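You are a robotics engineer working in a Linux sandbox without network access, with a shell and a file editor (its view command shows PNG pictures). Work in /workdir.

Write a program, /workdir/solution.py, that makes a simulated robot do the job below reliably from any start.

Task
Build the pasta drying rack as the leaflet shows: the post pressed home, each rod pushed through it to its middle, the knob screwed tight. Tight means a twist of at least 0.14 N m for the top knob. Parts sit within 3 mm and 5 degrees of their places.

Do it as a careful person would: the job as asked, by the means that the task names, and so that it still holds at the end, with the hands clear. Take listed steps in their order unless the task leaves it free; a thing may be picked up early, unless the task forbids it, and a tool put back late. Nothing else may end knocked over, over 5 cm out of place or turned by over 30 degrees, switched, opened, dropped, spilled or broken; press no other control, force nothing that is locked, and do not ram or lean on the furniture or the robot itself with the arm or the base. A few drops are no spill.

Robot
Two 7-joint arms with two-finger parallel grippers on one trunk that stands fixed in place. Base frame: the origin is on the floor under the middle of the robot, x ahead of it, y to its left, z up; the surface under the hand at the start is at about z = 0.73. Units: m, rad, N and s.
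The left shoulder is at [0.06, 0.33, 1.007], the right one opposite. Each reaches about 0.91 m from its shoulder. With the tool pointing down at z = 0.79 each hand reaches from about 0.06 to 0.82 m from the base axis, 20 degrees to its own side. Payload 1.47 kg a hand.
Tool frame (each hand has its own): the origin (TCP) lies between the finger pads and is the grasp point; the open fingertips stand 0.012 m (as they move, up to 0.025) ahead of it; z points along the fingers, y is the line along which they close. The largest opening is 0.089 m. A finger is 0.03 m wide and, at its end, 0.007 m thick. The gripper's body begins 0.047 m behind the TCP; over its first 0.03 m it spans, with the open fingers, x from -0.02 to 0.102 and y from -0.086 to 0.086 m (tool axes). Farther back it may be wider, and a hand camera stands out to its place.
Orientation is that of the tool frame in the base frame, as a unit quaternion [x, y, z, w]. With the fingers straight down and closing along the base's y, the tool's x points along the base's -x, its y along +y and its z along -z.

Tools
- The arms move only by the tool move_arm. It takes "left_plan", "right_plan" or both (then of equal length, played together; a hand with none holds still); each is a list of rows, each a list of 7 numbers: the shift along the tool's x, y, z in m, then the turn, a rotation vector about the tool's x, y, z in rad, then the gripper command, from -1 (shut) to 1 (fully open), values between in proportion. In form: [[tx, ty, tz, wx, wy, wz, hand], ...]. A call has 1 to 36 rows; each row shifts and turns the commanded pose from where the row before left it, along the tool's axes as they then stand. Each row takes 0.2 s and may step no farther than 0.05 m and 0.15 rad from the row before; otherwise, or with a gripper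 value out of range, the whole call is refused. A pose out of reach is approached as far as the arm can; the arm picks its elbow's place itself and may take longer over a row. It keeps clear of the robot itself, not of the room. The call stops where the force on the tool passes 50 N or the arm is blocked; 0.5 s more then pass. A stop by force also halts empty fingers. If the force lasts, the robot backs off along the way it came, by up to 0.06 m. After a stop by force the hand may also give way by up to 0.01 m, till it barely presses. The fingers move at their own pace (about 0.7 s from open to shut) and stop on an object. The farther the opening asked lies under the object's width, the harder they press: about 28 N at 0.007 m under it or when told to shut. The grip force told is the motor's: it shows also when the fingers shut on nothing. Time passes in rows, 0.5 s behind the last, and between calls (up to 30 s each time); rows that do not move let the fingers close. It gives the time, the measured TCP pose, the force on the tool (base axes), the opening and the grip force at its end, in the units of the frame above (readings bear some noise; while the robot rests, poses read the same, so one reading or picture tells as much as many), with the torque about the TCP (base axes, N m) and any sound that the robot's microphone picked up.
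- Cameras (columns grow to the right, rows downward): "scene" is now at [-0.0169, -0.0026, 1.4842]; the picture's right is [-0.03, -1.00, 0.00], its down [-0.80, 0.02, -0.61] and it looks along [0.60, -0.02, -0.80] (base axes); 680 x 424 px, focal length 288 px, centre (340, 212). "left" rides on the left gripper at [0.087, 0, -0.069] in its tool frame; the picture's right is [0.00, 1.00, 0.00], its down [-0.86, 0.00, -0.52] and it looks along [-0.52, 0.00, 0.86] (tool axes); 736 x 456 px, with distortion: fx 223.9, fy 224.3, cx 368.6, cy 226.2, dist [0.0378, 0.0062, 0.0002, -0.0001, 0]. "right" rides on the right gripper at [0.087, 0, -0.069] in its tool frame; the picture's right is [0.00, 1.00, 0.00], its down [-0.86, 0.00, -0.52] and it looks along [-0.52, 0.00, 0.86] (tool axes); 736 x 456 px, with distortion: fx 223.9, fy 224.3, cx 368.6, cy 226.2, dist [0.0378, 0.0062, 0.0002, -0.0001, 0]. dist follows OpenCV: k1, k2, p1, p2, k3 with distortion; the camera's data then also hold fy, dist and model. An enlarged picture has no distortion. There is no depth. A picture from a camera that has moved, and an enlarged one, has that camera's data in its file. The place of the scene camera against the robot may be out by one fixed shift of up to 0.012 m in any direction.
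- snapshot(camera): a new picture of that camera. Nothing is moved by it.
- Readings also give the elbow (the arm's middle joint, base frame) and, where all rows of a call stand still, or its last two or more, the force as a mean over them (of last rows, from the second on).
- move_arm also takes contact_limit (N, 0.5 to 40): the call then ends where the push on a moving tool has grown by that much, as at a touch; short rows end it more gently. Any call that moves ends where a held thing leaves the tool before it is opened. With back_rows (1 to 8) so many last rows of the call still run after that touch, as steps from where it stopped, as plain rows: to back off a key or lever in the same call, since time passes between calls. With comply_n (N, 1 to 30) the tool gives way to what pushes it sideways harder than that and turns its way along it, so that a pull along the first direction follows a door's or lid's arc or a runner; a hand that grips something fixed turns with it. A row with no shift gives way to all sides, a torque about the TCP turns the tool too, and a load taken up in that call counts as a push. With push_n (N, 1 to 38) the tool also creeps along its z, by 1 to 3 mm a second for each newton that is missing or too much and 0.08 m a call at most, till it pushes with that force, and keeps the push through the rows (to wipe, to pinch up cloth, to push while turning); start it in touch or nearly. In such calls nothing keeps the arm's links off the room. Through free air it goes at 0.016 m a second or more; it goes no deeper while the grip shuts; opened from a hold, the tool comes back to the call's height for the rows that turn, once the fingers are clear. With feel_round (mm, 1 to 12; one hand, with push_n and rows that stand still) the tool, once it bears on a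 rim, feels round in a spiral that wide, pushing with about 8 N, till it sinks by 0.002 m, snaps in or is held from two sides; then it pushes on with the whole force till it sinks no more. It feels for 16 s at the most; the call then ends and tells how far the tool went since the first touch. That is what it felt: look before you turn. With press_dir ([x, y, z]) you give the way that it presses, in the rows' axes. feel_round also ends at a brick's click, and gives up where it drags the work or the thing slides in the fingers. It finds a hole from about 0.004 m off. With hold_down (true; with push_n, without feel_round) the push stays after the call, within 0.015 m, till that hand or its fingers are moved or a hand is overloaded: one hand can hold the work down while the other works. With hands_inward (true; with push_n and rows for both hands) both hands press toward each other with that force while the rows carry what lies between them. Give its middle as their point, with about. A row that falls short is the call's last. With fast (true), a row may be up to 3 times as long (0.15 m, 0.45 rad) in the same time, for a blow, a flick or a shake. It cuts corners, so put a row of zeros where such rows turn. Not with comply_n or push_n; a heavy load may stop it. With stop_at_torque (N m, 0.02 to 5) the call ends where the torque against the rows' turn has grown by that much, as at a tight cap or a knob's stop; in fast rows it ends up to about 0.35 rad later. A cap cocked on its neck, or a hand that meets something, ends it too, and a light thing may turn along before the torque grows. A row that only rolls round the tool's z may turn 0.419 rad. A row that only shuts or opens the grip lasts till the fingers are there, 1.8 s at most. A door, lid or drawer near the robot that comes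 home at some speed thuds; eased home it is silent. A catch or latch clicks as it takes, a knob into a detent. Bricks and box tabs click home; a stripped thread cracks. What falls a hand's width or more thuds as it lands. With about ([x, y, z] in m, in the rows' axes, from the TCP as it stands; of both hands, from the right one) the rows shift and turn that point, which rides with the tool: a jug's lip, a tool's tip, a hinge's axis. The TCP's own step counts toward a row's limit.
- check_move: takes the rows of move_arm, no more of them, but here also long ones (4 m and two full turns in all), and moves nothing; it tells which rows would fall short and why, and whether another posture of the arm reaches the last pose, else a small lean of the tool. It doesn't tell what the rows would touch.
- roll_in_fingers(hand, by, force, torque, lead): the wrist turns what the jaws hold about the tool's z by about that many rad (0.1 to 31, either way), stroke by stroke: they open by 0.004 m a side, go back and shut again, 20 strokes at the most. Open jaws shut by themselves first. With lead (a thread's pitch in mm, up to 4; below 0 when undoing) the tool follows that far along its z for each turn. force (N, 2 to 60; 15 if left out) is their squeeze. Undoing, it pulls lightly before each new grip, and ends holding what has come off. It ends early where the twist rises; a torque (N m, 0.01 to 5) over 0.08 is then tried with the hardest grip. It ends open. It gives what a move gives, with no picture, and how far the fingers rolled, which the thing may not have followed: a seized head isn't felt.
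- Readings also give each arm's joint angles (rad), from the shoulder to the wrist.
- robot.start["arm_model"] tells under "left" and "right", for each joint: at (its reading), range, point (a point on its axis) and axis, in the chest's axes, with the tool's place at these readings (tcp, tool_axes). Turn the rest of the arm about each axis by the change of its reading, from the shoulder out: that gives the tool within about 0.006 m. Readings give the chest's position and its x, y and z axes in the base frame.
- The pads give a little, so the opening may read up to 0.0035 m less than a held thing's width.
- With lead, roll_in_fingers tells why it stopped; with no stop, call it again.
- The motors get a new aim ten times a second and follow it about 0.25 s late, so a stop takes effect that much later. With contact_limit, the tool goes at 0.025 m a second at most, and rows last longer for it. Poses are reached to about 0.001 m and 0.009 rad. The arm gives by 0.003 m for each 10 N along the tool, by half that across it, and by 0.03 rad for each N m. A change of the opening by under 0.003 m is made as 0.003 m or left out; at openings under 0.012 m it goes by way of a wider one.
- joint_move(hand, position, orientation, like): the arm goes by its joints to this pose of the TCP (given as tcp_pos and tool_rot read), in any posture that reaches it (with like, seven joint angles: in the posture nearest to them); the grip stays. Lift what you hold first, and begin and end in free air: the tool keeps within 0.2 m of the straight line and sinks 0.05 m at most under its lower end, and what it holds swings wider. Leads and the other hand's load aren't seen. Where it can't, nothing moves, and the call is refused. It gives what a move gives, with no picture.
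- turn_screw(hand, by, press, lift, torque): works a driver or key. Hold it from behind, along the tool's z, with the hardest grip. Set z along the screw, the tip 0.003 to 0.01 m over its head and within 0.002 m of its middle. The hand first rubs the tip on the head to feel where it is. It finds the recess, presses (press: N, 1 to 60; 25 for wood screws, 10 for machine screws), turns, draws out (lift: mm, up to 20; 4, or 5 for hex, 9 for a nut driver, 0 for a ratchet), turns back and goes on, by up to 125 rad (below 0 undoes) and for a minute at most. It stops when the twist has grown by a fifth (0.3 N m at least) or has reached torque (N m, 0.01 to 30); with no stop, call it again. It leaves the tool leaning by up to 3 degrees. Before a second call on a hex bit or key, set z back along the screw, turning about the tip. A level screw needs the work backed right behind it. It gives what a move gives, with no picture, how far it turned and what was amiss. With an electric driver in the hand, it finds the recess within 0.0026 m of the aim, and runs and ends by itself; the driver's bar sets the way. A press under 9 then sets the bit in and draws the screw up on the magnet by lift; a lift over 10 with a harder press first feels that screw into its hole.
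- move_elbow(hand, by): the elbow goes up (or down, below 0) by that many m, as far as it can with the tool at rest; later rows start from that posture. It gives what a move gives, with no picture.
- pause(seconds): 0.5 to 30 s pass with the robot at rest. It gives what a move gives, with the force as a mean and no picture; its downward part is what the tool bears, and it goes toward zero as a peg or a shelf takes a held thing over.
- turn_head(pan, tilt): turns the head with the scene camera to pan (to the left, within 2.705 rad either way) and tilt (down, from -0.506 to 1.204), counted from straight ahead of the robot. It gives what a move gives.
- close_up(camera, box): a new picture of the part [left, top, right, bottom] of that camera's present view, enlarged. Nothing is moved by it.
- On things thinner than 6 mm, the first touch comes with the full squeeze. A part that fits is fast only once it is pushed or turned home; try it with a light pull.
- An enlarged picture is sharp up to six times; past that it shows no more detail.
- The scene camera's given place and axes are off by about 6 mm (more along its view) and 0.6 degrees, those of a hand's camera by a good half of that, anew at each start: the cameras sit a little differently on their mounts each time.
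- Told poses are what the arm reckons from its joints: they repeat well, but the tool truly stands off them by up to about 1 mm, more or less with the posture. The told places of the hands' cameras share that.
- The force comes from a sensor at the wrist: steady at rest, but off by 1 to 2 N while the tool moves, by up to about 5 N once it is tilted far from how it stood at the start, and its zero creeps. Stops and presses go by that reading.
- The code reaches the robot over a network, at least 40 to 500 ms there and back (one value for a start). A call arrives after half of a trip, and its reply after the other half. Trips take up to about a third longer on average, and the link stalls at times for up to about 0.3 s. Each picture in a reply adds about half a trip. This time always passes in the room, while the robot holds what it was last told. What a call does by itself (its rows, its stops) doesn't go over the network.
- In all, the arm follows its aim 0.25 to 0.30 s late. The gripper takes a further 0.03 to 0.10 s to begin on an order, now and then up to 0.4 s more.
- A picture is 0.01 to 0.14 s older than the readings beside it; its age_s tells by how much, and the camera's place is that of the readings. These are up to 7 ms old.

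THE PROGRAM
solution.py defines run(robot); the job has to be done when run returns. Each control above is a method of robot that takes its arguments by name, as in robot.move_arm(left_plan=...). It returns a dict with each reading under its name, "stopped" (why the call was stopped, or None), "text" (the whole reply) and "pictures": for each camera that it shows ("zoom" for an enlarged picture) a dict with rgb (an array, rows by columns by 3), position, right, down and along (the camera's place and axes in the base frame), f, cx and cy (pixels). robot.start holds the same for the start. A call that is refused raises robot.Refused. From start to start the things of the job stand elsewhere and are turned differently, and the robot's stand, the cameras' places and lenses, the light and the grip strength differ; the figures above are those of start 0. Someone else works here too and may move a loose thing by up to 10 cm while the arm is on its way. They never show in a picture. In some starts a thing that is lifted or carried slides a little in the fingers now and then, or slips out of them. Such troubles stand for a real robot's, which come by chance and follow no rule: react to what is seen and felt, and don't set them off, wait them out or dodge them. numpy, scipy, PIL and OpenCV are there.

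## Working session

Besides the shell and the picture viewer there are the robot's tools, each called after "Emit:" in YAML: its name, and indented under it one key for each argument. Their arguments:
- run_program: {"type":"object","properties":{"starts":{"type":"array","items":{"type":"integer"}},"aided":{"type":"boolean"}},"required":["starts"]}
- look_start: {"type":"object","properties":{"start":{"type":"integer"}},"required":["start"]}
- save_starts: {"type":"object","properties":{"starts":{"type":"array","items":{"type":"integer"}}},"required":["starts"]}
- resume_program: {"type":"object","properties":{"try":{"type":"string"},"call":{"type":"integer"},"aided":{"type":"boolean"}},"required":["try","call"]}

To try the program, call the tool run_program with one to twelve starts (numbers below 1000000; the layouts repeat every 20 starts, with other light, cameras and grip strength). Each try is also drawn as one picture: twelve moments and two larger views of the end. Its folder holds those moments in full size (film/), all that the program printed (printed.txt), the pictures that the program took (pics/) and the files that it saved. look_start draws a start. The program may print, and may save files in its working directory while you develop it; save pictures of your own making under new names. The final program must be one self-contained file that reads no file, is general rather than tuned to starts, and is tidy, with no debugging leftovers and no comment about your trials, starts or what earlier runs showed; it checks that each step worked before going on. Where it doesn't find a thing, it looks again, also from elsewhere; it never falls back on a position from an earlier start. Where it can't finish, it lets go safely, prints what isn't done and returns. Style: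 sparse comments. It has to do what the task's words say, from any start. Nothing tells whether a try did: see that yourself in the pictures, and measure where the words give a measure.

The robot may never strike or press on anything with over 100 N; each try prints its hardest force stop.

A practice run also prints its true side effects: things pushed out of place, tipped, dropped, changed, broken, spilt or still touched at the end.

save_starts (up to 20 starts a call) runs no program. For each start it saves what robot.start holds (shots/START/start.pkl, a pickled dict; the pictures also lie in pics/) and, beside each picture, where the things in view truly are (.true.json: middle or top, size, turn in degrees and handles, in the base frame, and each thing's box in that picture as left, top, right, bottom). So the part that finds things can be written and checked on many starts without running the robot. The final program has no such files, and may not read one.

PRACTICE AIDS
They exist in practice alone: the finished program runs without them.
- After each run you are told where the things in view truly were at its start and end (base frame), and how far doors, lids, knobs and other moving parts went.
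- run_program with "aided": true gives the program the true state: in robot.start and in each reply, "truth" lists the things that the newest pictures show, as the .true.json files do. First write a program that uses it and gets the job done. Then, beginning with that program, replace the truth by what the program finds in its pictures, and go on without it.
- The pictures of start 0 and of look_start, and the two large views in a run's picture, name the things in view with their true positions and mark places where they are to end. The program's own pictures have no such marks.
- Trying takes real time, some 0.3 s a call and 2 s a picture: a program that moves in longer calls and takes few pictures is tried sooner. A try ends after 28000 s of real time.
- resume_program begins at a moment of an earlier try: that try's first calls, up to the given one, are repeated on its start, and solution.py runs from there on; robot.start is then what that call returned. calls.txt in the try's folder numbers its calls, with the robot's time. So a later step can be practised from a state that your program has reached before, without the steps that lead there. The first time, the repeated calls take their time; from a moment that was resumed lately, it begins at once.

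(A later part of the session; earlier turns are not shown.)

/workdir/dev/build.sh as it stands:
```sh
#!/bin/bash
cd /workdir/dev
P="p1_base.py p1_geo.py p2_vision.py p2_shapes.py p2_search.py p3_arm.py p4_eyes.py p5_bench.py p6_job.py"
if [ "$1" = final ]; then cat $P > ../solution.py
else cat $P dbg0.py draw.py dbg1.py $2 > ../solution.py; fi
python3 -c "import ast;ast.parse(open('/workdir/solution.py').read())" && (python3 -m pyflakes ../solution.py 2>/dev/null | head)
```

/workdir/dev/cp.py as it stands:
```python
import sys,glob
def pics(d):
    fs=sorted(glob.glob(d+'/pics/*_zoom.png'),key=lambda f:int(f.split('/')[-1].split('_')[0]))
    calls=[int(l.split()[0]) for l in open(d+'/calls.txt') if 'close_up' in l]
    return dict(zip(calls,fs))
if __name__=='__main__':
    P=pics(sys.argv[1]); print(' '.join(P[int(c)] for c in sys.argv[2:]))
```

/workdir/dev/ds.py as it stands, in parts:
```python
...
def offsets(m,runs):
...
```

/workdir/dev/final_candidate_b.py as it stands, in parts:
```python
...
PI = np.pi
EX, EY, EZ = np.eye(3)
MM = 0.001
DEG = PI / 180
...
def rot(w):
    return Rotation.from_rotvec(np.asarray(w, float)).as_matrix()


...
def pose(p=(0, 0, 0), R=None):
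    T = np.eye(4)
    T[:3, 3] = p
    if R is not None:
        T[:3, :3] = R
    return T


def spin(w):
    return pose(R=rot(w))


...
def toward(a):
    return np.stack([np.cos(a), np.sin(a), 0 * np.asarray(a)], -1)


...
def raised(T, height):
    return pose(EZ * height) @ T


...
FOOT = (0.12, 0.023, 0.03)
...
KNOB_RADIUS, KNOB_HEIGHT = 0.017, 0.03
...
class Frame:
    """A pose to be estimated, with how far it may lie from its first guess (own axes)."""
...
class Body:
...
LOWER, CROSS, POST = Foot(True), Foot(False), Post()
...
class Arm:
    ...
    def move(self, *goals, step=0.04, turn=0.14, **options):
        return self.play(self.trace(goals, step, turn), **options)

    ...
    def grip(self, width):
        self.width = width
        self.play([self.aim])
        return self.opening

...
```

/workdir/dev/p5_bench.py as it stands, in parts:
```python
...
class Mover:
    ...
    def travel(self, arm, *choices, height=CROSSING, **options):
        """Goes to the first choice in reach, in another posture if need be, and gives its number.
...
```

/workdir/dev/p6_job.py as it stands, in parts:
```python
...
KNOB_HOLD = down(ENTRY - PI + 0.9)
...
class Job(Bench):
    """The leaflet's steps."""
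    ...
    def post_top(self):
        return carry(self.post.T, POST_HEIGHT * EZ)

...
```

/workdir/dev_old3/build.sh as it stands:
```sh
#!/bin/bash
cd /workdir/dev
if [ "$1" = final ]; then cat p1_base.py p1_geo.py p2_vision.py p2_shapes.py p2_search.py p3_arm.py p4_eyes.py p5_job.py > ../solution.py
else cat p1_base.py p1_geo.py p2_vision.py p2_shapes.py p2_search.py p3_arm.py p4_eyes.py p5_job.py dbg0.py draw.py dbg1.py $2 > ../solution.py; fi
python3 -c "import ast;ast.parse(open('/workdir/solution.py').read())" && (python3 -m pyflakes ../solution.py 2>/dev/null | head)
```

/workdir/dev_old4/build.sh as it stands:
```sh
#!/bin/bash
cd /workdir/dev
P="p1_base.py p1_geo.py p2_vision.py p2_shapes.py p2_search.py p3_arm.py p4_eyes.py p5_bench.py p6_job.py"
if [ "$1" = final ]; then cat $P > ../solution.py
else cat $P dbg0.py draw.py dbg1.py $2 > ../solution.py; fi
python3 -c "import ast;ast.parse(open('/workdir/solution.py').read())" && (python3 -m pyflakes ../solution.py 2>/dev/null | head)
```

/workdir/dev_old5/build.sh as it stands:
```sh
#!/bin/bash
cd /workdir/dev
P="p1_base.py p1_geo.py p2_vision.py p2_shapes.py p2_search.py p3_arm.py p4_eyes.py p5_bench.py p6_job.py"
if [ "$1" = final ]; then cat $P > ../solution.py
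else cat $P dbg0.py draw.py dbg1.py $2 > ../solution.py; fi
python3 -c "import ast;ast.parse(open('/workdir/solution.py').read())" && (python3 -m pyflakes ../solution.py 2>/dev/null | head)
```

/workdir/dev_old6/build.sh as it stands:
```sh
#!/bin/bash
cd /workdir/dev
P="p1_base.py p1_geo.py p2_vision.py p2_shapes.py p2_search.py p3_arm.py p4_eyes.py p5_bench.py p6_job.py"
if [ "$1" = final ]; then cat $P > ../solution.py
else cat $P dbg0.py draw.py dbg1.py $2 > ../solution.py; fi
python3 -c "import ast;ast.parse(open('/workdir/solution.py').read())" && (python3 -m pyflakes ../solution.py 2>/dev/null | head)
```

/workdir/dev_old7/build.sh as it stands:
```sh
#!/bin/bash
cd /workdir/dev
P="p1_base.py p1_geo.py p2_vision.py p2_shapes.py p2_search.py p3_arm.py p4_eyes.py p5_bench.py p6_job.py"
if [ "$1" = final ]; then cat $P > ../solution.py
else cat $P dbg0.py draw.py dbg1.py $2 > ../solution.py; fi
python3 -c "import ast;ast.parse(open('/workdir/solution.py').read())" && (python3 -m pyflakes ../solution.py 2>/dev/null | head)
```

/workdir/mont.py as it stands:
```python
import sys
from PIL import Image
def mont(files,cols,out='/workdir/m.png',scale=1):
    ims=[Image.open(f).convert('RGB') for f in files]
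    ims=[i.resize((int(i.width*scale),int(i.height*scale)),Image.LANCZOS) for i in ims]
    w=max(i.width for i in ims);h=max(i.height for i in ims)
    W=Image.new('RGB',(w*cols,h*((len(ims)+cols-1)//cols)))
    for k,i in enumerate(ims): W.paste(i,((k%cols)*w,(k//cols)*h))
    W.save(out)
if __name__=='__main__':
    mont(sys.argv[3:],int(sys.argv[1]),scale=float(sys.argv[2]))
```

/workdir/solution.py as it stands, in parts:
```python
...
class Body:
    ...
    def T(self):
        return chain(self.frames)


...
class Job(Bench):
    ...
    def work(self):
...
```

```bash
cd /workdir && sed -n '/^class Rod/,/^class Knob/p' solution.py; grep -n "^ROD\b\|^ROD,\|ROD = \|class .*:" solution.py; sed -n '/    def measure/,/    def sight(/p' solution.py | head -60; sed -n '/    def find_rack/,/^    def [a-z_]*(/p' solution.py; sed -n '/^class Arm/,/def roll/p' solution.py
```

```text
18:class Trouble(Exception):
22:class OutOfReach(Trouble):
110:class Frame:
154:class View:
176:class Body:
352:class Foot:
393:class Post:
424:class Turned:
445:class Gripper:
460:class Link:
478:ROD = Turned("pale", [(0.004, -ROD_HALF), (ROD_RADIUS, 0.003 - ROD_HALF), (ROD_RADIUS, ROD_HALF - 0.003), (0.004, ROD_HALF)], 0.004)
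663:class Arm:
815:class Eyes:
866:class Mover:
1028:class Bench(Mover):
1273:class Job(Bench):
    def measure(self, views, extra=(), reach=4 * MM):
        """Fits the rack, and the extra bodies with it. Gives how well the feet match in the best view."""
        self.rack.T = levelled(raised(self.rack.T, self.table - self.rack.T[2, 3]))
        self.rack.restart([0.003, 0.003, 0.001], [0.002, 0.002, 0.03])
        self.eyes.mount["scene"].restart(0.001, 0.001)
        fit([(view, self.built + list(extra)) for view in views], reach)
        self.eyes.mount["scene"].restart()
        self.rack.restart()
        return max(match(view, foot, [*self.built, *extra]) for view in views for foot in self.built[:2])

    def sight(self, arm, shape, held, views):
    def find_rack(self):
        """Looks for the rack afresh, in case it has been shifted or has not followed the hand."""
        before = self.rack.T.copy()
        best, found = GOOD_MATCH, before
        for start in self.rack_guesses(before):
            self.rack.T = start
            view = self.eyes.view("scene", self.rack_points(), 0.03)
            self.rack.restart([0.01, 0.01, 0], [0, 0, 0.08])
            fit([(view, self.built)], 12 * MM)
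            share = self.measure([view])
            if share > best:
                best, found = share, self.rack.T.copy()
            if share > SURE_MATCH:
                break
        self.rack.T = found
        if found is before:
            raise Trouble("the rack can't be made out")

    def from_side(self, target, points):
class Arm:
    """One arm: keeps the commanded pose and turns goals into rows."""

    def __init__(self, robot, side):
        self.robot, self.side = robot, side
        model = robot.start["arm_model"][side]
        self.shoulder = np.add(model["point"][0], robot.start["chest position"])
        self.sign = np.sign(self.shoulder[1])
        self.roll_sign = np.sign(np.dot(model["axis"][6], model["tool_axes"][2]))
        self.heard = []
        self.read(robot.start)
        self.aim = self.tcp.copy()
        self.width = FULL_OPENING
        self.load = self.source = None  # the loose part it carries, in the tool frame, and where it took it

    def read(self, reply):
        get = lambda name: reply[f"{self.side}_{name}"]
        self.tcp = pose(get("tcp_pos"), Rotation.from_quat(get("tool_rot")).as_matrix())
        self.force = np.array(reply.get(f"{self.side}_mean force", get("contact_force")))
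        self.torque, self.opening = np.array(get("wrist_torque")), get("opening")
        self.joints, self.elbow = np.array(get("joint angles")), np.array(get("elbow"))
        self.heard += [line for line in reply["text"].splitlines() if line.startswith("heard")]
        return reply["stopped"]

    def outward(self, p):
        return heading(np.asarray(p) - self.shoulder)

    def overreach(self, T):
        """How much too far from the shoulder the wrist would be with the tool at T."""
        return norm(backed(T, WRIST)[:3, 3] - self.shoulder) - ARM_LENGTH

    def bodies(self):
        """What the arm hides from a camera."""
        ends = self.shoulder, self.elbow, backed(self.tcp, WRIST)[:3, 3]
        links = [Body(Link(norm(b - a)), Frame(pose(a, rot(between(EZ, b - a))))) for a, b in zip(ends, ends[1:])]
        return [Body(Gripper(self.opening), Frame(self.tcp)), *links]

    def balls(self, T):
        """What the hand, its load and the forearm take up with the tool at T."""
        half = max(self.width, self.opening) / 2
        balls = np.array(HAND + [(0, s * (half + y), z, radius) for y, z, radius in FINGER for s in (1, -1)])
        if self.load:
            balls = np.vstack([balls, beads(self.load.shape, self.load.T)])
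        wrist = backed(T, WRIST)[:3, 3]
        back = -toward(self.outward(wrist))
        return np.vstack([np.column_stack([carry(T, balls[:, :3]), balls[:, 3]]),
                          [*(wrist + 0.08 * back), 0.07], [*(wrist + 0.18 * back + 0.04 * EZ), 0.06]])

    def path(self, A, B, step, turn):
        """Poses from A to B; the wrist rolls the way that keeps it off its limit."""
        swing = between(A[:3, 2], B[:3, 2])
        roll = heading((rot(swing) @ A[:3, :3]).T @ B[:3, 0])
        if abs(roll) > 1.2:
            sweeps = wrap(np.diff([self.outward(T[:3, 3]) for T in (self.tcp, A, B)]))
            done = heading((rot(between(self.tcp[:3, 2], A[:3, 2])) @ self.tcp[:3, :3]).T @ A[:3, 0])
            wrist = wrap(self.joints[6] * self.roll_sign + done + sweeps[0]) + sweeps[1]
            roll = min(roll + np.array([0, 2 * PI, -2 * PI]), key=lambda r: abs(wrist + r) + 0.1 * abs(r))
        shift = B[:3, 3] - A[:3, 3]
        n = int(np.ceil(max(norm(shift) / step, np.hypot(norm(swing), roll) / turn) - 1e-6))
        return [pose(A[:3, 3] + shift * s, rot(swing * s) @ A[:3, :3] @ rot(EZ * roll * s))
                for s in np.linspace(0, 1, n + 1)[1:]]

    def trace(self, goals, step, turn):
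        return [T for A, B in zip([self.aim, *goals], goals) for T in self.path(A, B, step, turn)] or [goals[-1]]

    def plan(self, poses):
        hand = np.clip(2 * self.width / FULL_OPENING - 1, -1, 1)
        steps = [inv(A) @ B for A, B in zip([self.aim, *poses], poses)]
        return {f"{self.side}_plan": [[float(v) for v in (*S[:3, 3], *rotvec(S[:3, :3]), hand)] for S in steps]}

    def reaches(self, *goals):
        try:
            return "every row is in reach" in self.robot.check_move(**self.plan(self.trace(goals, 0.2, 0.7)[:36]))["text"]
        except self.robot.Refused:
            return False

    def play(self, poses, rest=0, **options):
        """Runs through poses; gives why it stopped, or None."""
        poses = list(poses) + [poses[-1]] * rest
        for first in range(0, len(poses), 36):
            part = poses[first:first + 36]
            reply = self.robot.move_arm(**self.plan(part), **options)
            if self.read(reply) or "out of reach" in reply["text"]:
                self.aim = self.tcp.copy()
                return reply["stopped"]
            self.aim = part[-1]
        return None

    def move(self, *goals, step=0.04, turn=0.14, **options):
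        return self.play(self.trace(goals, step, turn), **options)

    def press(self, poses, force, **options):
        """Runs through poses while pressing straight down."""
        self.play(poses, push_n=force, press_dir=[float(v) for v in -self.aim[2, :3]], **options)
        self.aim = self.tcp.copy()

    def miss(self, T):
        D = inv(T) @ self.tcp
        return norm(D[:3, 3]), norm(rotvec(D[:3, :3]))

    def go(self, *goals, **options):
        """A move through free air that has to arrive."""
        stopped = self.move(*goals, **options)
        for retries in (2, 1, 0):
            far, off = self.miss(goals[-1])
            if norm(self.force) > 12:
                self.aim = self.tcp.copy()
                self.move(pose(unit(self.force) * 0.01) @ self.aim)
                raise Trouble(f"the {self.side} hand has met something")
            if stopped or not retries or far > 0.05 or (far < 2 * MM and off < 0.015):
                break
            self.aim = self.tcp.copy()
            stopped = self.move(goals[-1], **options)
        if far > 5 * MM or off > 0.04:
            self.aim = self.tcp.copy()
            raise Trouble(f"the {self.side} hand fell short by {far:.3f} m ({stopped or 'out of reach'})")

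    def trim(self, goal, step=0.01):
        """A short, wary move that ends as near to goal as the arm can."""
        zero = self.force
        self.go(goal, step=step, rest=2, contact_limit=8)
        for _ in range(2):
            far, off = self.miss(goal)
            if (far < 0.8 * MM and off < 0.008) or norm(self.force - zero) > 4:
                break
            D = inv(goal) @ self.tcp
            self.aim = goal @ pose(0.6 * D[:3, 3], rot(0.6 * rotvec(D[:3, :3])))
            self.move(goal, rest=2, contact_limit=8)

    def take_posture(self, T, joints):
        """Goes to T by the joints, in the posture nearest to these."""
        with suppress(self.robot.Refused):
            self.read(self.robot.joint_move(hand=self.side, like=joints, position=T[:3, 3].tolist(),
                                            orientation=Rotation.from_matrix(T[:3, :3]).as_quat().tolist()))
        self.aim = self.tcp.copy()

    def roll(self, by, torque):
```

```bash
cd /workdir && cat > dev/vernier.py <<'E'

# practice only: true rod offsets to about 0.1 mm, by averaging the rounded truth while the rack is moved in small steps
def vernier(job, n=21):
    arm = job.right
    goal = pose(job.post_top() + (KNOB_HEIGHT - 0.006) * EZ, KNOB_HOLD)
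    arm.width = 0.06
    job.travel(arm, [raised(goal, 0.035), goal], height=0.39)
    rows = []
    def read():
        t = job.robot.snapshot(camera='scene')['truth']
        rods = sorted([x for x in t if 'drying rod' in x['name']], key=lambda x: x['centre'][2])
        post, knob = ([x['centre'] for x in t if w in x['name']] for w in ('drilled post', 'top knob'))
        if len(rods) != 9 or not post or not knob: return None
        post, knob = np.array(post[0]), np.array(knob[0])
        out = []
        for r in rods:
            c = np.array(r['centre']); a = toward(r['yaw'] * DEG)
            out.append((c - post - (knob - post) * (c[2] - post[2]) / (knob[2] - post[2])) @ a * 1000)
        return out, [r['yaw'] for r in rods]
    before = read()
    arm.grip(0)
    arm.move(raised(goal, 0.004), step=0.001, rest=2)
    for i in range(n):
        arm.move(pose(np.array([(i * 13 % n) * 3 / n, i * 4 / n, 4]) * MM) @ goal, rest=1)
        r = read()
        if r: rows.append(r[0])
    arm.move(goal, step=0.001, rest=2); arm.grip(0.06); arm.move(raised(goal, 0.04))
    after = read()
    return np.mean(rows, 0).round(1), len(rows), before, after
E
cat > dev/x11.py <<'E'

def _run(robot):
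    start = _pk.load(open('/workdir/shots/0/start.pkl', 'rb'))
    start.update({k: v for k, v in robot.start.items() if k != 'pictures'})
    robot.start = start
    job = Job(robot)
    job.table = 0.73
    job.rack = Frame(pose((0.55, -0.158, 0.73), rot(EZ * 12 * DEG)))
    job.post = Body(POST, job.rack, Frame(pose(FOOT[2] * EZ)))
    job.built = [Body(LOWER, job.rack), Body(CROSS, job.rack, Frame(spin(EZ * PI / 2))), job.post]
    m, n, before, after = vernier(job)
    print('true offsets along each rod, mm, bottom to top', m, 'from', n)
    print('rounded, before', np.round(before[0], 1), 'after', np.round(after[0], 1), 'yaws', before[1])
E
cat dev/vernier.py dev/x11.py > dev/x11v.py && dev/build.sh dev x11v.py && tail -n 3 runs/039_start204/calls.txt
```

```text
698 1369.8 s close_up
699 1372.4 s check_move
700 1376.2 s move_arm
```

Emit:
resume_program:
  try: "039_start204"
  call: 700
  aided: true

```text
start 204: the program ran to its end; ended at 1430 s after 51 calls; force stops 0; side effects: none; picture: runs/040_start204/film.png
truly, at the start (base frame, m): lower rack foot middle [0.623, -0.139, 0.745], turned -95.0 degrees; notched cross foot middle [0.702, -0.554, 0.752], turned 82.0 degrees; drying rod middle [0.59, 0.264, 0.754], turned 0.0 degrees; drying rod middle [0.59, 0.234, 0.754], turned 0.0 degrees; drying rod middle [0.59, 0.204, 0.754], turned 0.0 degrees; drying rod middle [0.59, 0.174, 0.754], turned 0.0 degrees; drying rod middle [0.59, 0.144, 0.754], turned 0.0 degrees; drying rod middle [0.59, 0.114, 0.754], turned 0.0 degrees; drying rod middle [0.59, 0.086, 0.754], turned 0.0 degrees; drying rod middle [0.59, 0.054, 0.754], turned 0.0 degrees; drying rod middle [0.59, 0.024, 0.754], turned 0.0 degrees; drilled post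 middle [0.608, -0.407, 0.762], turned -90.0 degrees; top knob middle [0.433, -0.576, 0.745], turned -77.0 degrees; rod board middle [0.59, 0.145, 0.741], turned -90.0 degrees; post board middle [0.605, -0.445, 0.744], turned -90.0 degrees
truly, at the end (base frame, m): lower rack foot middle [0.551, -0.158, 0.745], turned 12.0 degrees; notched cross foot middle [0.551, -0.158, 0.745], turned 12.0 degrees; drying rod middle [0.552, -0.16, 1.038], turned 94.0 degrees; drying rod middle [0.551, -0.159, 1.018], turned 71.0 degrees; drying rod middle [0.551, -0.158, 0.999], turned 51.0 degrees; drying rod middle [0.551, -0.158, 0.979], turned 32.0 degrees; drying rod middle [0.552, -0.157, 0.96], turned 11.0 degrees; drying rod middle [0.552, -0.158, 0.94], turned -9.0 degrees; drying rod middle [0.552, -0.158, 0.921], turned -29.0 degrees; drying rod middle [0.552, -0.158, 0.901], turned -49.0 degrees; drying rod middle [0.551, -0.158, 0.882], turned -69.0 degrees; drilled post middle [0.551, -0.158, 0.903], turned -168.0 degrees; top knob middle [0.551, -0.158, 1.076], turned -79.0 degrees
true offsets along each rod, mm, bottom to top [ 0.2  0.3  0.8  0.2  0.4 -0.6 -1.1 -1.1 -2.3] from 21
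rounded, before [ 0.   0.7  1.4  1.   1.   0.  -0.8 -0.9 -3. ] after [ 0.   0.7  0.9  1.   1.2  0.   0.  -0.9 -2.1] yaws [-69.0, -49.0, -29.0, -9.0, 11.0, 32.0, 51.0, 71.0, 94.0]
```

```bash
cd /workdir && cat > dev/x12.py <<'E'

def _run(robot):
    job = Job(robot)
    last, checks = {}, []
    _ro, _fr = Job.rod_offset, Job.fit_rods
    def ro(self, k, lean):
        r = _ro(self, k, lean); last.setdefault(k, []).append(round(r * 1000, 1)); return r
    def fr(self, views, rods):
        r = _fr(self, views, rods)
        if len(rods) > 1: checks.append([round(float(x.frames[2].T[2, 3]) * 1000, 1) for x in rods])
        return r
    Job.rod_offset, Job.fit_rods = ro, fr
    job.work()
    m, n, before, after = vernier(job)
    sign = [np.sign(job.rods[k].T[:3, 2] @ toward(before[1][k] * DEG)) for k in range(9)]
    import json
    json.dump(dict(true=(m * sign).tolist(), n=n, checks=checks, single={k: [float(x) for x in v] for k, v in last.items()}), open('offsets.json', 'w'))
E
cat dev/vernier.py dev/x12.py > dev/x12v.py && dev/build.sh dev x12v.py
```

```text
(no output)
```

Emit:
run_program:
  starts: [224,212,213,219,205,208]
  aided: true

```text
start 224: the program ran to its end; ended at 1384 s after 774 calls; force stops 0; side effects: none; picture: runs/041_start224/film.png
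truly, at the start (base frame, m): lower rack foot middle [0.623, -0.139, 0.745], turned -95.0 degrees; notched cross foot middle [0.702, -0.554, 0.752], turned 82.0 degrees; drying rod middle [0.59, 0.264, 0.754], turned 0.0 degrees; drying rod middle [0.59, 0.234, 0.754], turned 0.0 degrees; drying rod middle [0.59, 0.204, 0.754], turned 0.0 degrees; drying rod middle [0.59, 0.174, 0.754], turned 0.0 degrees; drying rod middle [0.59, 0.144, 0.754], turned 0.0 degrees; drying rod middle [0.59, 0.114, 0.754], turned 0.0 degrees; drying rod middle [0.59, 0.086, 0.754], turned 0.0 degrees; drying rod middle [0.59, 0.054, 0.754], turned 0.0 degrees; drying rod middle [0.59, 0.024, 0.754], turned 0.0 degrees; drilled post middle [0.608, -0.407, 0.762], turned -90.0 degrees; top knob middle [0.433, -0.576, 0.745], turned -77.0 degrees; rod board middle [0.59, 0.145, 0.741], turned -90.0 degrees; post board middle [0.605, -0.445, 0.744], turned -90.0 degrees
truly, at the end (base frame, m): lower rack foot middle [0.549, -0.161, 0.745], turned 14.0 degrees; notched cross foot middle [0.549, -0.161, 0.745], turned 14.0 degrees; drying rod middle [0.549, -0.16, 1.038], turned 96.0 degrees; drying rod middle [0.549, -0.161, 1.018], turned 74.0 degrees; drying rod middle [0.55, -0.16, 0.999], turned 54.0 degrees; drying rod middle [0.55, -0.161, 0.979], turned 34.0 degrees; drying rod middle [0.549, -0.161, 0.96], turned 14.0 degrees; drying rod middle [0.55, -0.161, 0.94], turned -6.0 degrees; drying rod middle [0.548, -0.16, 0.921], turned -26.0 degrees; drying rod middle [0.549, -0.161, 0.882], turned -66.0 degrees; drying rod middle [0.549, -0.16, 0.901], turned -46.0 degrees; drilled post middle [0.549, -0.161, 0.903], turned -166.0 degrees; top knob middle [0.549, -0.161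, 1.076], turned -78.0 degrees
rod 1: the left hand fell short by 0.083 m (stopped in row 7 (left hand): the held thing left the tool; the commanded pose is now the measured one)
the rack is built

start 212: the program ran to its end; ended at 1221 s after 726 calls; force stops 0; side effects: none; picture: runs/041_start212/film.png
truly, at the start (base frame, m): lower rack foot middle [0.64, -0.055, 0.745], turned -92.0 degrees; notched cross foot middle [0.679, -0.447, 0.753], turned 70.0 degrees; drying rod middle [0.59, 0.364, 0.754], turned 0.0 degrees; drying rod middle [0.59, 0.334, 0.754], turned 0.0 degrees; drying rod middle [0.59, 0.304, 0.754], turned 0.0 degrees; drying rod middle [0.59, 0.274, 0.754], turned 0.0 degrees; drying rod middle [0.59, 0.244, 0.754], turned 0.0 degrees; drying rod middle [0.59, 0.214, 0.754], turned 0.0 degrees; drying rod middle [0.59, 0.186, 0.754], turned 0.0 degrees; drying rod middle [0.59, 0.154, 0.754], turned 0.0 degrees; drying rod middle [0.59, 0.124, 0.754], turned 0.0 degrees; drilled post middle [0.597, -0.318, 0.762], turned -89.0 degrees; top knob middle [0.475, -0.377, 0.753], turned -41.0 degrees; rod board middle [0.59, 0.245, 0.741], turned -90.0 degrees; post board middle [0.595, -0.356, 0.744], turned -89.0 degrees
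truly, at the end (base frame, m): lower rack foot middle [0.551, -0.045, 0.745], turned -165.0 degrees; notched cross foot middle [0.551, -0.045, 0.745], turned 15.0 degrees; drying rod middle [0.551, -0.046, 1.038], turned 96.0 degrees; drying rod middle [0.552, -0.043, 1.018], turned 75.0 degrees; drying rod middle [0.552, -0.043, 0.999], turned 55.0 degrees; drying rod middle [0.551, -0.045, 0.979], turned 35.0 degrees; drying rod middle [0.551, -0.045, 0.96], turned 15.0 degrees; drying rod middle [0.552, -0.045, 0.94], turned -5.0 degrees; drying rod middle [0.551, -0.044, 0.921], turned -25.0 degrees; drying rod middle [0.551, -0.044, 0.901], turned -45.0 degrees; drying rod middle [0.551, -0.043, 0.882], turned -65.0 degrees; drilled post middle [0.551, -0.045, 0.903], turned -165.0 degrees; top knob middle [0.551, -0.045, 1.076], turned -72.0 degrees; rod board middle [0.59, 0.245, 0.741], turned -90.0 degrees
the rack is built

start 213: the program ran to its end; ended at 1531 s after 913 calls; force stops 0; side effects: none; picture: runs/041_start213/film.png
truly, at the start (base frame, m): lower rack foot middle [0.693, -0.042, 0.745], turned -89.0 degrees; notched cross foot middle [0.708, -0.476, 0.751], turned -73.0 degrees; drying rod middle [0.64, 0.364, 0.754], turned 0.0 degrees; drying rod middle [0.64, 0.334, 0.754], turned 0.0 degrees; drying rod middle [0.64, 0.304, 0.754], turned 0.0 degrees; drying rod middle [0.64, 0.274, 0.754], turned 0.0 degrees; drying rod middle [0.64, 0.244, 0.754], turned 0.0 degrees; drying rod middle [0.64, 0.214, 0.754], turned 0.0 degrees; drying rod middle [0.64, 0.186, 0.754], turned 0.0 degrees; drying rod middle [0.64, 0.154, 0.754], turned 0.0 degrees; drying rod middle [0.64, 0.124, 0.754], turned 0.0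 degrees; drilled post middle [0.647, -0.315, 0.762], turned -91.0 degrees; top knob middle [0.492, -0.441, 0.753], turned 142.0 degrees; rod board middle [0.64, 0.245, 0.741], turned -90.0 degrees; post board middle [0.643, -0.353, 0.744], turned -91.0 degrees
truly, at the end (base frame, m): lower rack foot middle [0.59, -0.056, 0.745], turned -166.0 degrees; notched cross foot middle [0.59, -0.056, 0.745], turned -166.0 degrees; drying rod middle [0.59, -0.055, 1.038], turned 95.0 degrees; drying rod middle [0.59, -0.057, 1.018], turned 73.0 degrees; drying rod middle [0.59, -0.056, 0.999], turned 53.0 degrees; drying rod middle [0.59, -0.056, 0.979], turned 33.0 degrees; drying rod middle [0.59, -0.056, 0.96], turned 13.0 degrees; drying rod middle [0.59, -0.056, 0.94], turned -7.0 degrees; drying rod middle [0.59, -0.056, 0.921], turned -27.0 degrees; drying rod middle [0.589, -0.055, 0.901], turned -47.0 degrees; drying rod middle [0.59, -0.056, 0.882], turned -67.0 degrees; drilled post middle [0.59, -0.056, 0.903], turned -165.0 degrees; top knob middle [0.59, -0.056, 1.076], turned 122.0 degrees
lay the lower foot: the right hand fell short by 0.071 m (stopped in row 5 (right hand): the held thing left the tool; the commanded pose is now the measured one)
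lay the lower foot: the lower foot has slipped
lay the lower foot: the right hand fell short by 0.027 m (stopped in row 7 (right hand): the held thing left the tool; the commanded pose is now the measured one)
rod 9: the left hand fell short by 0.160 m (stopped in row 17 (left hand): the held thing left the tool; the commanded pose is now the measured one)
the rack is built

start 219: the program ran to its end; ended at 1318 s after 775 calls; force stops 0; side effects: none; picture: runs/041_start219/film.png
truly, at the start (base frame, m): lower rack foot middle [0.616, -0.032, 0.745], turned 97.0 degrees; notched cross foot middle [0.643, -0.417, 0.751], turned -130.0 degrees; drying rod middle [0.59, 0.414, 0.754], turned 0.0 degrees; drying rod middle [0.59, 0.384, 0.754], turned 0.0 degrees; drying rod middle [0.59, 0.354, 0.754], turned 0.0 degrees; drying rod middle [0.59, 0.324, 0.754], turned 0.0 degrees; drying rod middle [0.59, 0.294, 0.754], turned 0.0 degrees; drying rod middle [0.59, 0.264, 0.754], turned 0.0 degrees; drying rod middle [0.59, 0.236, 0.754], turned 0.0 degrees; drying rod middle [0.59, 0.204, 0.754], turned 0.0 degrees; drying rod middle [0.59, 0.174, 0.754], turned 0.0 degrees; drilled post middle [0.608, -0.257, 0.762], turned -90.0 degrees; top knob middle [0.426, -0.394, 0.75], turned -135.0 degrees; post board middle [0.605, -0.295, 0.744], turned -90.0 degrees; rod board middle [0.59, 0.295, 0.741], turned -90.0 degrees
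truly, at the end (base frame, m): lower rack foot middle [0.568, -0.015, 0.745], turned 15.0 degrees; notched cross foot middle [0.568, -0.015, 0.745], turned -166.0 degrees; drying rod middle [0.568, -0.014, 1.038], turned 96.0 degrees; drying rod middle [0.568, -0.014, 1.018], turned 75.0 degrees; drying rod middle [0.568, -0.015, 0.999], turned 54.0 degrees; drying rod middle [0.568, -0.015, 0.979], turned 35.0 degrees; drying rod middle [0.568, -0.015, 0.96], turned 15.0 degrees; drying rod middle [0.568, -0.015, 0.94], turned -5.0 degrees; drying rod middle [0.568, -0.015, 0.921], turned -25.0 degrees; drying rod middle [0.568, -0.014, 0.901], turned -45.0 degrees; drying rod middle [0.568, -0.015, 0.882], turned -65.0 degrees; drilled post middle [0.568, -0.015, 0.903], turned -165.0 degrees; top knob middle [0.568, -0.015, 1.076], turned -176.0 degrees; rod board middle [0.59, 0.295, 0.741], turned -90.0 degrees
the rack is built

start 205: the program ran to its end; ended at 1390 s after 723 calls; force stops 0; side effects: none; picture: runs/041_start205/film.png
truly, at the start (base frame, m): lower rack foot middle [0.624, -0.129, 0.745], turned -85.0 degrees; notched cross foot middle [0.654, -0.535, 0.75], turned 76.0 degrees; drying rod middle [0.59, 0.314, 0.754], turned 0.0 degrees; drying rod middle [0.59, 0.284, 0.754], turned 0.0 degrees; drying rod middle [0.59, 0.254, 0.754], turned 0.0 degrees; drying rod middle [0.59, 0.224, 0.754], turned 0.0 degrees; drying rod middle [0.59, 0.194, 0.754], turned 0.0 degrees; drying rod middle [0.59, 0.164, 0.754], turned 0.0 degrees; drying rod middle [0.59, 0.136, 0.754], turned 0.0 degrees; drying rod middle [0.59, 0.104, 0.754], turned 0.0 degrees; drying rod middle [0.59, 0.074, 0.754], turned 0.0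 degrees; drilled post middle [0.592, -0.363, 0.762], turned -89.0 degrees; top knob middle [0.529, -0.421, 0.753], turned -45.0 degrees; rod board middle [0.59, 0.195, 0.741], turned -90.0 degrees; post board middle [0.59, -0.401, 0.744], turned -89.0 degrees
truly, at the end (base frame, m): lower rack foot middle [0.555, -0.103, 0.745], turned -166.0 degrees; notched cross foot middle [0.555, -0.103, 0.745], turned 14.0 degrees; drying rod middle [0.555, -0.103, 1.038], turned 96.0 degrees; drying rod middle [0.555, -0.103, 1.018], turned 76.0 degrees; drying rod middle [0.555, -0.103, 0.999], turned 56.0 degrees; drying rod middle [0.554, -0.103, 0.979], turned 35.0 degrees; drying rod middle [0.554, -0.103, 0.96], turned 15.0 degrees; drying rod middle [0.555, -0.103, 0.94], turned -5.0 degrees; drying rod middle [0.555, -0.103, 0.921], turned -24.0 degrees; drying rod middle [0.554, -0.102, 0.901], turned -44.0 degrees; drying rod middle [0.554, -0.102, 0.882], turned -64.0 degrees; drilled post middle [0.555, -0.103, 0.903], turned -166.0 degrees; top knob middle [0.555, -0.103, 1.076], turned -72.0 degrees
the rack is built

start 208: the program ran to its end; ended at 1376 s after 807 calls; force stops 0; side effects: none; picture: runs/041_start208/film.png
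truly, at the start (base frame, m): lower rack foot middle [0.637, -0.111, 0.745], turned -90.0 degrees; notched cross foot middle [0.489, -0.484, 0.751], turned 3.0 degrees; drying rod middle [0.59, 0.364, 0.754], turned 0.0 degrees; drying rod middle [0.59, 0.334, 0.754], turned 0.0 degrees; drying rod middle [0.59, 0.304, 0.754], turned 0.0 degrees; drying rod middle [0.59, 0.274, 0.754], turned 0.0 degrees; drying rod middle [0.59, 0.244, 0.754], turned 0.0 degrees; drying rod middle [0.59, 0.214, 0.754], turned 0.0 degrees; drying rod middle [0.59, 0.186, 0.754], turned 0.0 degrees; drying rod middle [0.59, 0.154, 0.754], turned 0.0 degrees; drying rod middle [0.59, 0.124, 0.754], turned 0.0 degrees; drilled post middle [0.597, -0.318, 0.762], turned -92.0 degrees; top knob middle [0.45, -0.255, 0.753], turned -104.0 degrees; rod board middle [0.59, 0.245, 0.741], turned -90.0 degrees; post board middle [0.592, -0.356, 0.744], turned -92.0 degrees
truly, at the end (base frame, m): lower rack foot middle [0.559, -0.051, 0.745], turned -168.0 degrees; notched cross foot middle [0.559, -0.051, 0.745], turned 11.0 degrees; drying rod middle [0.559, -0.051, 1.038], turned 92.0 degrees; drying rod middle [0.56, -0.049, 1.018], turned 73.0 degrees; drying rod middle [0.56, -0.05, 0.999], turned 53.0 degrees; drying rod middle [0.56, -0.051, 0.979], turned 32.0 degrees; drying rod middle [0.56, -0.051, 0.96], turned 12.0 degrees; drying rod middle [0.559, -0.051, 0.94], turned -8.0 degrees; drying rod middle [0.558, -0.05, 0.921], turned -28.0 degrees; drying rod middle [0.56, -0.051, 0.901], turned -48.0 degrees; drying rod middle [0.56, -0.051, 0.882], turned -67.0 degrees; drilled post middle [0.559, -0.051, 0.903], turned -168.0 degrees; top knob middle [0.559, -0.051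, 1.076], turned -155.0 degrees; rod board middle [0.59, 0.245, 0.741], turned -90.0 degrees
rod 1: the left hand fell short by 0.067 m (stopped in row 10 (left hand): the held thing left the tool; the commanded pose is now the measured one)
the rack is built
```

```bash
cd /workdir && cp final_candidate_1.py solution.py && cat > dev/offs.py <<'E'
import sys,glob,json,numpy as np
np.set_printoptions(precision=1,suppress=True,linewidth=160,sign=' ')
T,S,C=[],[],[]
for d in sorted(glob.glob(f'runs/{sys.argv[1]}_*')):
    try: o=json.load(open(d+'/offsets.json'))
    except Exception: print(d,'none'); continue
    t=np.array(o['true']); s=np.array([o['single'][str(k)][-1] for k in range(9)])
    print(d,o['n'],'looks',[len(o['single'][str(k)]) for k in range(9)],'top',o['single']['8'])
    print('  true  ',t); print('  single',s)
    for c in o['checks']: print('  check ',np.array(c))
    T.append(t);S.append(s-t);C.append(np.array(o['checks'][-1])-t)
np.set_printoptions(precision=2)
for n,a in (('true',T),('single-true',S),('check-true',C)): print(n,'mean',np.mean(a,0),'sd',np.std(a,0),'max',np.abs(a).max().round(1))
E
python3 dev/offs.py 041
```

```text
runs/041_start205 21 looks [2, 2, 2, 2, 2, 2, 2, 2, 3] top [124.1, -0.1, -0.1]
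  true   [-1.  -0.4 -0.3 -0.3 -0.4 -0.8 -0.   0.2  0.1]
  single [ 0.   0.1 -0.   0.1 -0.5 -0.5  0.2 -0.  -0.1]
  check  [-1.2 -0.6 -0.5 -0.5 -0.8 -1.  -0.1 -0.1  0.2]
  check  [-1.4 -0.9 -0.7 -0.5 -0.7 -1.   0.2  0.2  0.2]
runs/041_start208 21 looks [2, 4, 2, 2, 2, 2, 2, 2, 5] top [124.2, 0.1, 0.3, 3.3, 0.0]
  true   [-0.1 -1.  -1.3  0.   0.9  1.   1.4  1.6 -0. ]
  single [ 0.4 -0.4  0.  -0.1  0.2  0.2  0.1 -0.2  0. ]
  check  [ 0.6 -1.5 -0.9 -0.7  0.1 -0.   0.1 -0.1  0.2]
  check  [-0.3 -2.4 -2.  -0.8  0.2  0.7  1.4  2.   4. ]
runs/041_start212 21 looks [2, 2, 2, 2, 2, 2, 2, 2, 3] top [124.5, -0.1, 0.0]
  true   [-1.9 -0.4 -1.2  0.2 -0.  -0.1  1.5  1.1 -1.6]
  single [-0.5  0.7 -0.2  1.1 -0.1 -0.5  0.8 -0.2  0. ]
  check  [-1.5 -0.4 -0.8  0.4 -0.4 -0.7  0.7 -0.1  0.1]
  check  [-1.8 -0.8 -1.3  0.3 -0.3 -0.3  1.6  1.3 -1.7]
runs/041_start213 21 looks [2, 2, 2, 2, 2, 2, 2, 2, 5] top [124.2, -0.4, -1.0, -2.7, 0.4]
  true   [-0.1 -1.4 -0.1  0.  -0.3 -0.1 -0.  -1.2  0.4]
  single [-0.2 -0.8 -0.1  0.1 -0.7 -0.2  0.5 -0.6  0.4]
  check  [-1.3 -1.9 -1.  -0.6 -0.9 -0.5  0.2 -0.8 -0.2]
  check  [-0.7 -1.6 -0.8 -0.6 -0.9 -0.6 -0.3 -1.3 -2.4]
runs/041_start219 21 looks [2, 2, 2, 2, 2, 2, 2, 2, 3] top [124.4, -1.0, -0.4]
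  true   [-0.  -1.1  0.  -1.  -0.1 -0.1 -0.2 -0.1  0.1]
  single [ 0.  -0.5  0.  -0.4 -0.1 -0.2 -0.1 -0.2 -0.4]
  check  [-0.1 -1.  -0.4 -1.1 -0.5 -0.4 -0.7 -0.1 -0.7]
  check  [-0.3 -1.2 -0.5 -1.1 -0.6 -0.3 -0.6  0.1  0.1]
runs/041_start224 21 looks [2, 2, 2, 2, 2, 2, 2, 2, 3] top [123.9, 0.4, 0.2]
  true   [ 0.  -1.1 -1.4  0.2 -0.  -0.   0.2 -0.8  0.8]
  single [ 1.2 -0.  -0.3  1.   0.   0.4 -0.1 -0.4  0.2]
  check  [ 0.4 -0.9 -1.7  0.2 -0.5 -0.4 -0.1 -0.3  0.1]
  check  [-0.4 -1.5 -2.  -0.2 -0.5 -0.2  0.5 -0.6  0.9]
true mean [-0.52 -0.9  -0.72 -0.15  0.02 -0.02  0.48  0.13 -0.03] sd [ 0.71  0.37  0.59  0.42  0.42  0.53  0.69  0.98  0.75] max 1.9
single-true mean [ 0.67  0.75  0.62  0.45 -0.22 -0.12 -0.25 -0.4   0.05] sd [ 0.58  0.25  0.53  0.36  0.25  0.41  0.6   0.87  0.73] max 1.8
check-true mean [-0.3  -0.5  -0.5  -0.33 -0.48 -0.27 -0.02  0.15  0.22] sd [ 0.22  0.42  0.21  0.3   0.15  0.11  0.25  0.16  1.98] max 4.0
```

```bash
cd /workdir && cmp solution.py runs/039_start204/solution.py && cmp solution.py runs/038_start179/solution.py && echo "same file as in 038 and 039" && python3 mont.py 4 0.45 $(python3 dev/cp.py runs/038_start180 57 63 69 75 79 86 89 93) $(python3 dev/cp.py runs/038_start184 76 80 92 93); for d in runs/039_*; do echo -n "$(grep -c roll_in_fingers $d/calls.txt) "; done
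```

```text
same file as in 038 and 039
4 4 4 4 4 4 4 4 4 4 
```

View /workdir/m.png

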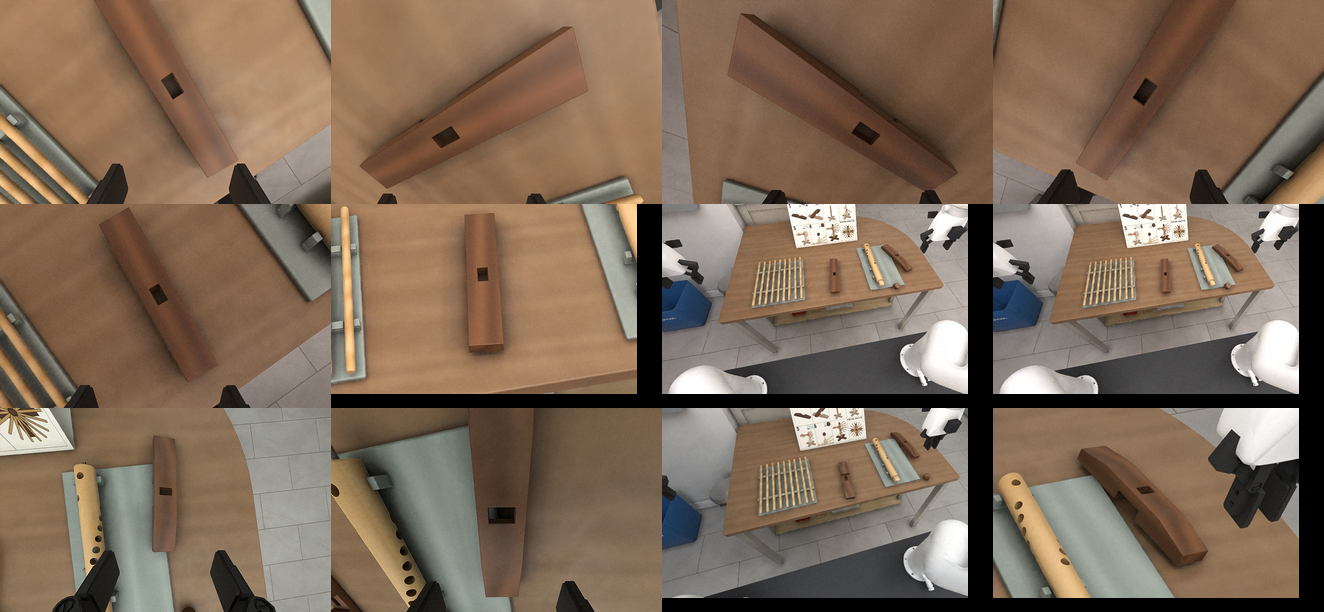

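Emit:
run_program:
  starts: [231,236,243]

```text
start 231: the program ran to its end; ended at 1148 s after 676 calls; force stops 0; side effects: none; picture: runs/042_start231/film.png
truly, at the start (base frame, m): lower rack foot middle [0.567, -0.08, 0.745], turned -87.0 degrees; notched cross foot middle [0.54, -0.473, 0.751], turned 158.0 degrees; drying rod middle [0.54, 0.364, 0.754], turned 0.0 degrees; drying rod middle [0.54, 0.334, 0.754], turned 0.0 degrees; drying rod middle [0.54, 0.304, 0.754], turned 0.0 degrees; drying rod middle [0.54, 0.274, 0.754], turned 0.0 degrees; drying rod middle [0.54, 0.244, 0.754], turned 0.0 degrees; drying rod middle [0.54, 0.214, 0.754], turned 0.0 degrees; drying rod middle [0.54, 0.186, 0.754], turned 0.0 degrees; drying rod middle [0.54, 0.154, 0.754], turned 0.0 degrees; drying rod middle [0.54, 0.124, 0.754], turned 0.0 degrees; drilled post middle [0.558, -0.307, 0.762], turned -90.0 degrees; top knob middle [0.375, -0.398, 0.75], turned -111.0 degrees; post board middle [0.555, -0.345, 0.744], turned -90.0 degrees; rod board middle [0.54, 0.245, 0.741], turned -90.0 degrees; pasta rack leaflet middle [0.87, -0.065, 0.863], turned -90.0 degrees
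truly, at the end (base frame, m): lower rack foot middle [0.499, -0.05, 0.745], turned -163.0 degrees; notched cross foot middle [0.499, -0.05, 0.745], turned 18.0 degrees; drying rod middle [0.5, -0.05, 1.038], turned 96.0 degrees; drying rod middle [0.499, -0.05, 1.018], turned 76.0 degrees; drying rod middle [0.499, -0.05, 0.999], turned 56.0 degrees; drying rod middle [0.499, -0.05, 0.979], turned 36.0 degrees; drying rod middle [0.499, -0.05, 0.96], turned 16.0 degrees; drying rod middle [0.5, -0.05, 0.94], turned -3.0 degrees; drying rod middle [0.499, -0.05, 0.921], turned -24.0 degrees; drying rod middle [0.5, -0.05, 0.901], turned -44.0 degrees; drying rod middle [0.499, -0.049, 0.882], turned -64.0 degrees; drilled post middle [0.499, -0.05, 0.903], turned -163.0 degrees; top knob middle [0.499, -0.05, 1.076], turned -144.0 degrees; post board middle [0.555, -0.345, 0.744], turned -90.0 degrees; rod board middle [0.54, 0.244, 0.741], turned -90.0 degrees
the rack is built

start 236: the program ran to its end; ended at 1266 s after 750 calls; force stops 0; side effects: none; picture: runs/042_start236/film.png
truly, at the start (base frame, m): lower rack foot middle [0.667, -0.165, 0.745], turned -95.0 degrees; notched cross foot middle [0.584, -0.5, 0.753], turned 107.0 degrees; drying rod middle [0.64, 0.264, 0.754], turned 0.0 degrees; drying rod middle [0.64, 0.234, 0.754], turned 0.0 degrees; drying rod middle [0.64, 0.204, 0.754], turned 0.0 degrees; drying rod middle [0.64, 0.174, 0.754], turned 0.0 degrees; drying rod middle [0.64, 0.144, 0.754], turned 0.0 degrees; drying rod middle [0.64, 0.114, 0.754], turned 0.0 degrees; drying rod middle [0.64, 0.086, 0.754], turned 0.0 degrees; drying rod middle [0.64, 0.054, 0.754], turned 0.0 degrees; drying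 rod middle [0.64, 0.024, 0.754], turned 0.0 degrees; drilled post middle [0.658, -0.407, 0.762], turned -90.0 degrees; top knob middle [0.488, -0.353, 0.753], turned -12.0 degrees; rod board middle [0.64, 0.145, 0.741], turned -90.0 degrees; post board middle [0.655, -0.445, 0.744], turned -90.0 degrees
truly, at the end (base frame, m): lower rack foot middle [0.555, -0.166, 0.745], turned 14.0 degrees; notched cross foot middle [0.556, -0.166, 0.745], turned 14.0 degrees; drying rod middle [0.556, -0.166, 1.038], turned 96.0 degrees; drying rod middle [0.555, -0.166, 1.018], turned 75.0 degrees; drying rod middle [0.556, -0.165, 0.999], turned 55.0 degrees; drying rod middle [0.555, -0.166, 0.979], turned 36.0 degrees; drying rod middle [0.555, -0.166, 0.96], turned 15.0 degrees; drying rod middle [0.555, -0.166, 0.94], turned -4.0 degrees; drying rod middle [0.555, -0.165, 0.882], turned -64.0 degrees; drying rod middle [0.554, -0.165, 0.901], turned -44.0 degrees; drying rod middle [0.554, -0.165, 0.921], turned 156.0 degrees; drilled post middle [0.555, -0.166, 0.903], turned -166.0 degrees; top knob middle [0.555, -0.166, 1.076], turned -45.0 degrees; post board middle [0.655, -0.445, 0.744], turned -90.0 degrees
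the rack is built

start 243: the program ran to its end; ended at 1206 s after 680 calls; force stops 0; side effects: none; picture: runs/042_start243/film.png
truly, at the start (base frame, m): lower rack foot middle [0.51, -0.071, 0.745], turned -92.0 degrees; notched cross foot middle [0.487, -0.474, 0.751], turned -166.0 degrees; drying rod middle [0.49, 0.364, 0.754], turned 0.0 degrees; drying rod middle [0.49, 0.334, 0.754], turned 0.0 degrees; drying rod middle [0.49, 0.304, 0.754], turned 0.0 degrees; drying rod middle [0.49, 0.274, 0.754], turned 0.0 degrees; drying rod middle [0.49, 0.244, 0.754], turned 0.0 degrees; drying rod middle [0.49, 0.214, 0.754], turned 0.0 degrees; drying rod middle [0.49, 0.186, 0.754], turned 0.0 degrees; drying rod middle [0.49, 0.154, 0.754], turned 0.0 degrees; drying rod middle [0.49, 0.124, 0.754], turned 0.0 degrees; drilled post middle [0.508, -0.307, 0.762], turned -90.0 degrees; top knob middle [0.402, -0.424, 0.753], turned -79.0 degrees; rod board middle [0.49, 0.245, 0.741], turned -90.0 degrees; post board middle [0.505, -0.345, 0.744], turned -90.0 degrees; pasta rack leaflet middle [0.82, -0.065, 0.863], turned -90.0 degrees
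truly, at the end (base frame, m): lower rack foot middle [0.497, -0.066, 0.745], turned -166.0 degrees; notched cross foot middle [0.497, -0.066, 0.745], turned -165.0 degrees; drying rod middle [0.497, -0.065, 1.038], turned 96.0 degrees; drying rod middle [0.497, -0.066, 1.018], turned 73.0 degrees; drying rod middle [0.497, -0.066, 0.999], turned 53.0 degrees; drying rod middle [0.497, -0.065, 0.979], turned 34.0 degrees; drying rod middle [0.497, -0.066, 0.96], turned 14.0 degrees; drying rod middle [0.496, -0.066, 0.94], turned -6.0 degrees; drying rod middle [0.497, -0.066, 0.921], turned -26.0 degrees; drying rod middle [0.497, -0.066, 0.901], turned -46.0 degrees; drying rod middle [0.497, -0.066, 0.882], turned -66.0 degrees; drilled post middle [0.497, -0.066, 0.903], turned -165.0 degrees; top knob middle [0.497, -0.066, 1.076], turned -102.0 degrees; post board middle [0.505, -0.345, 0.744], turned -90.0 degrees; rod board middle [0.49, 0.244, 0.741], turned -90.0 degrees
the rack is built
```

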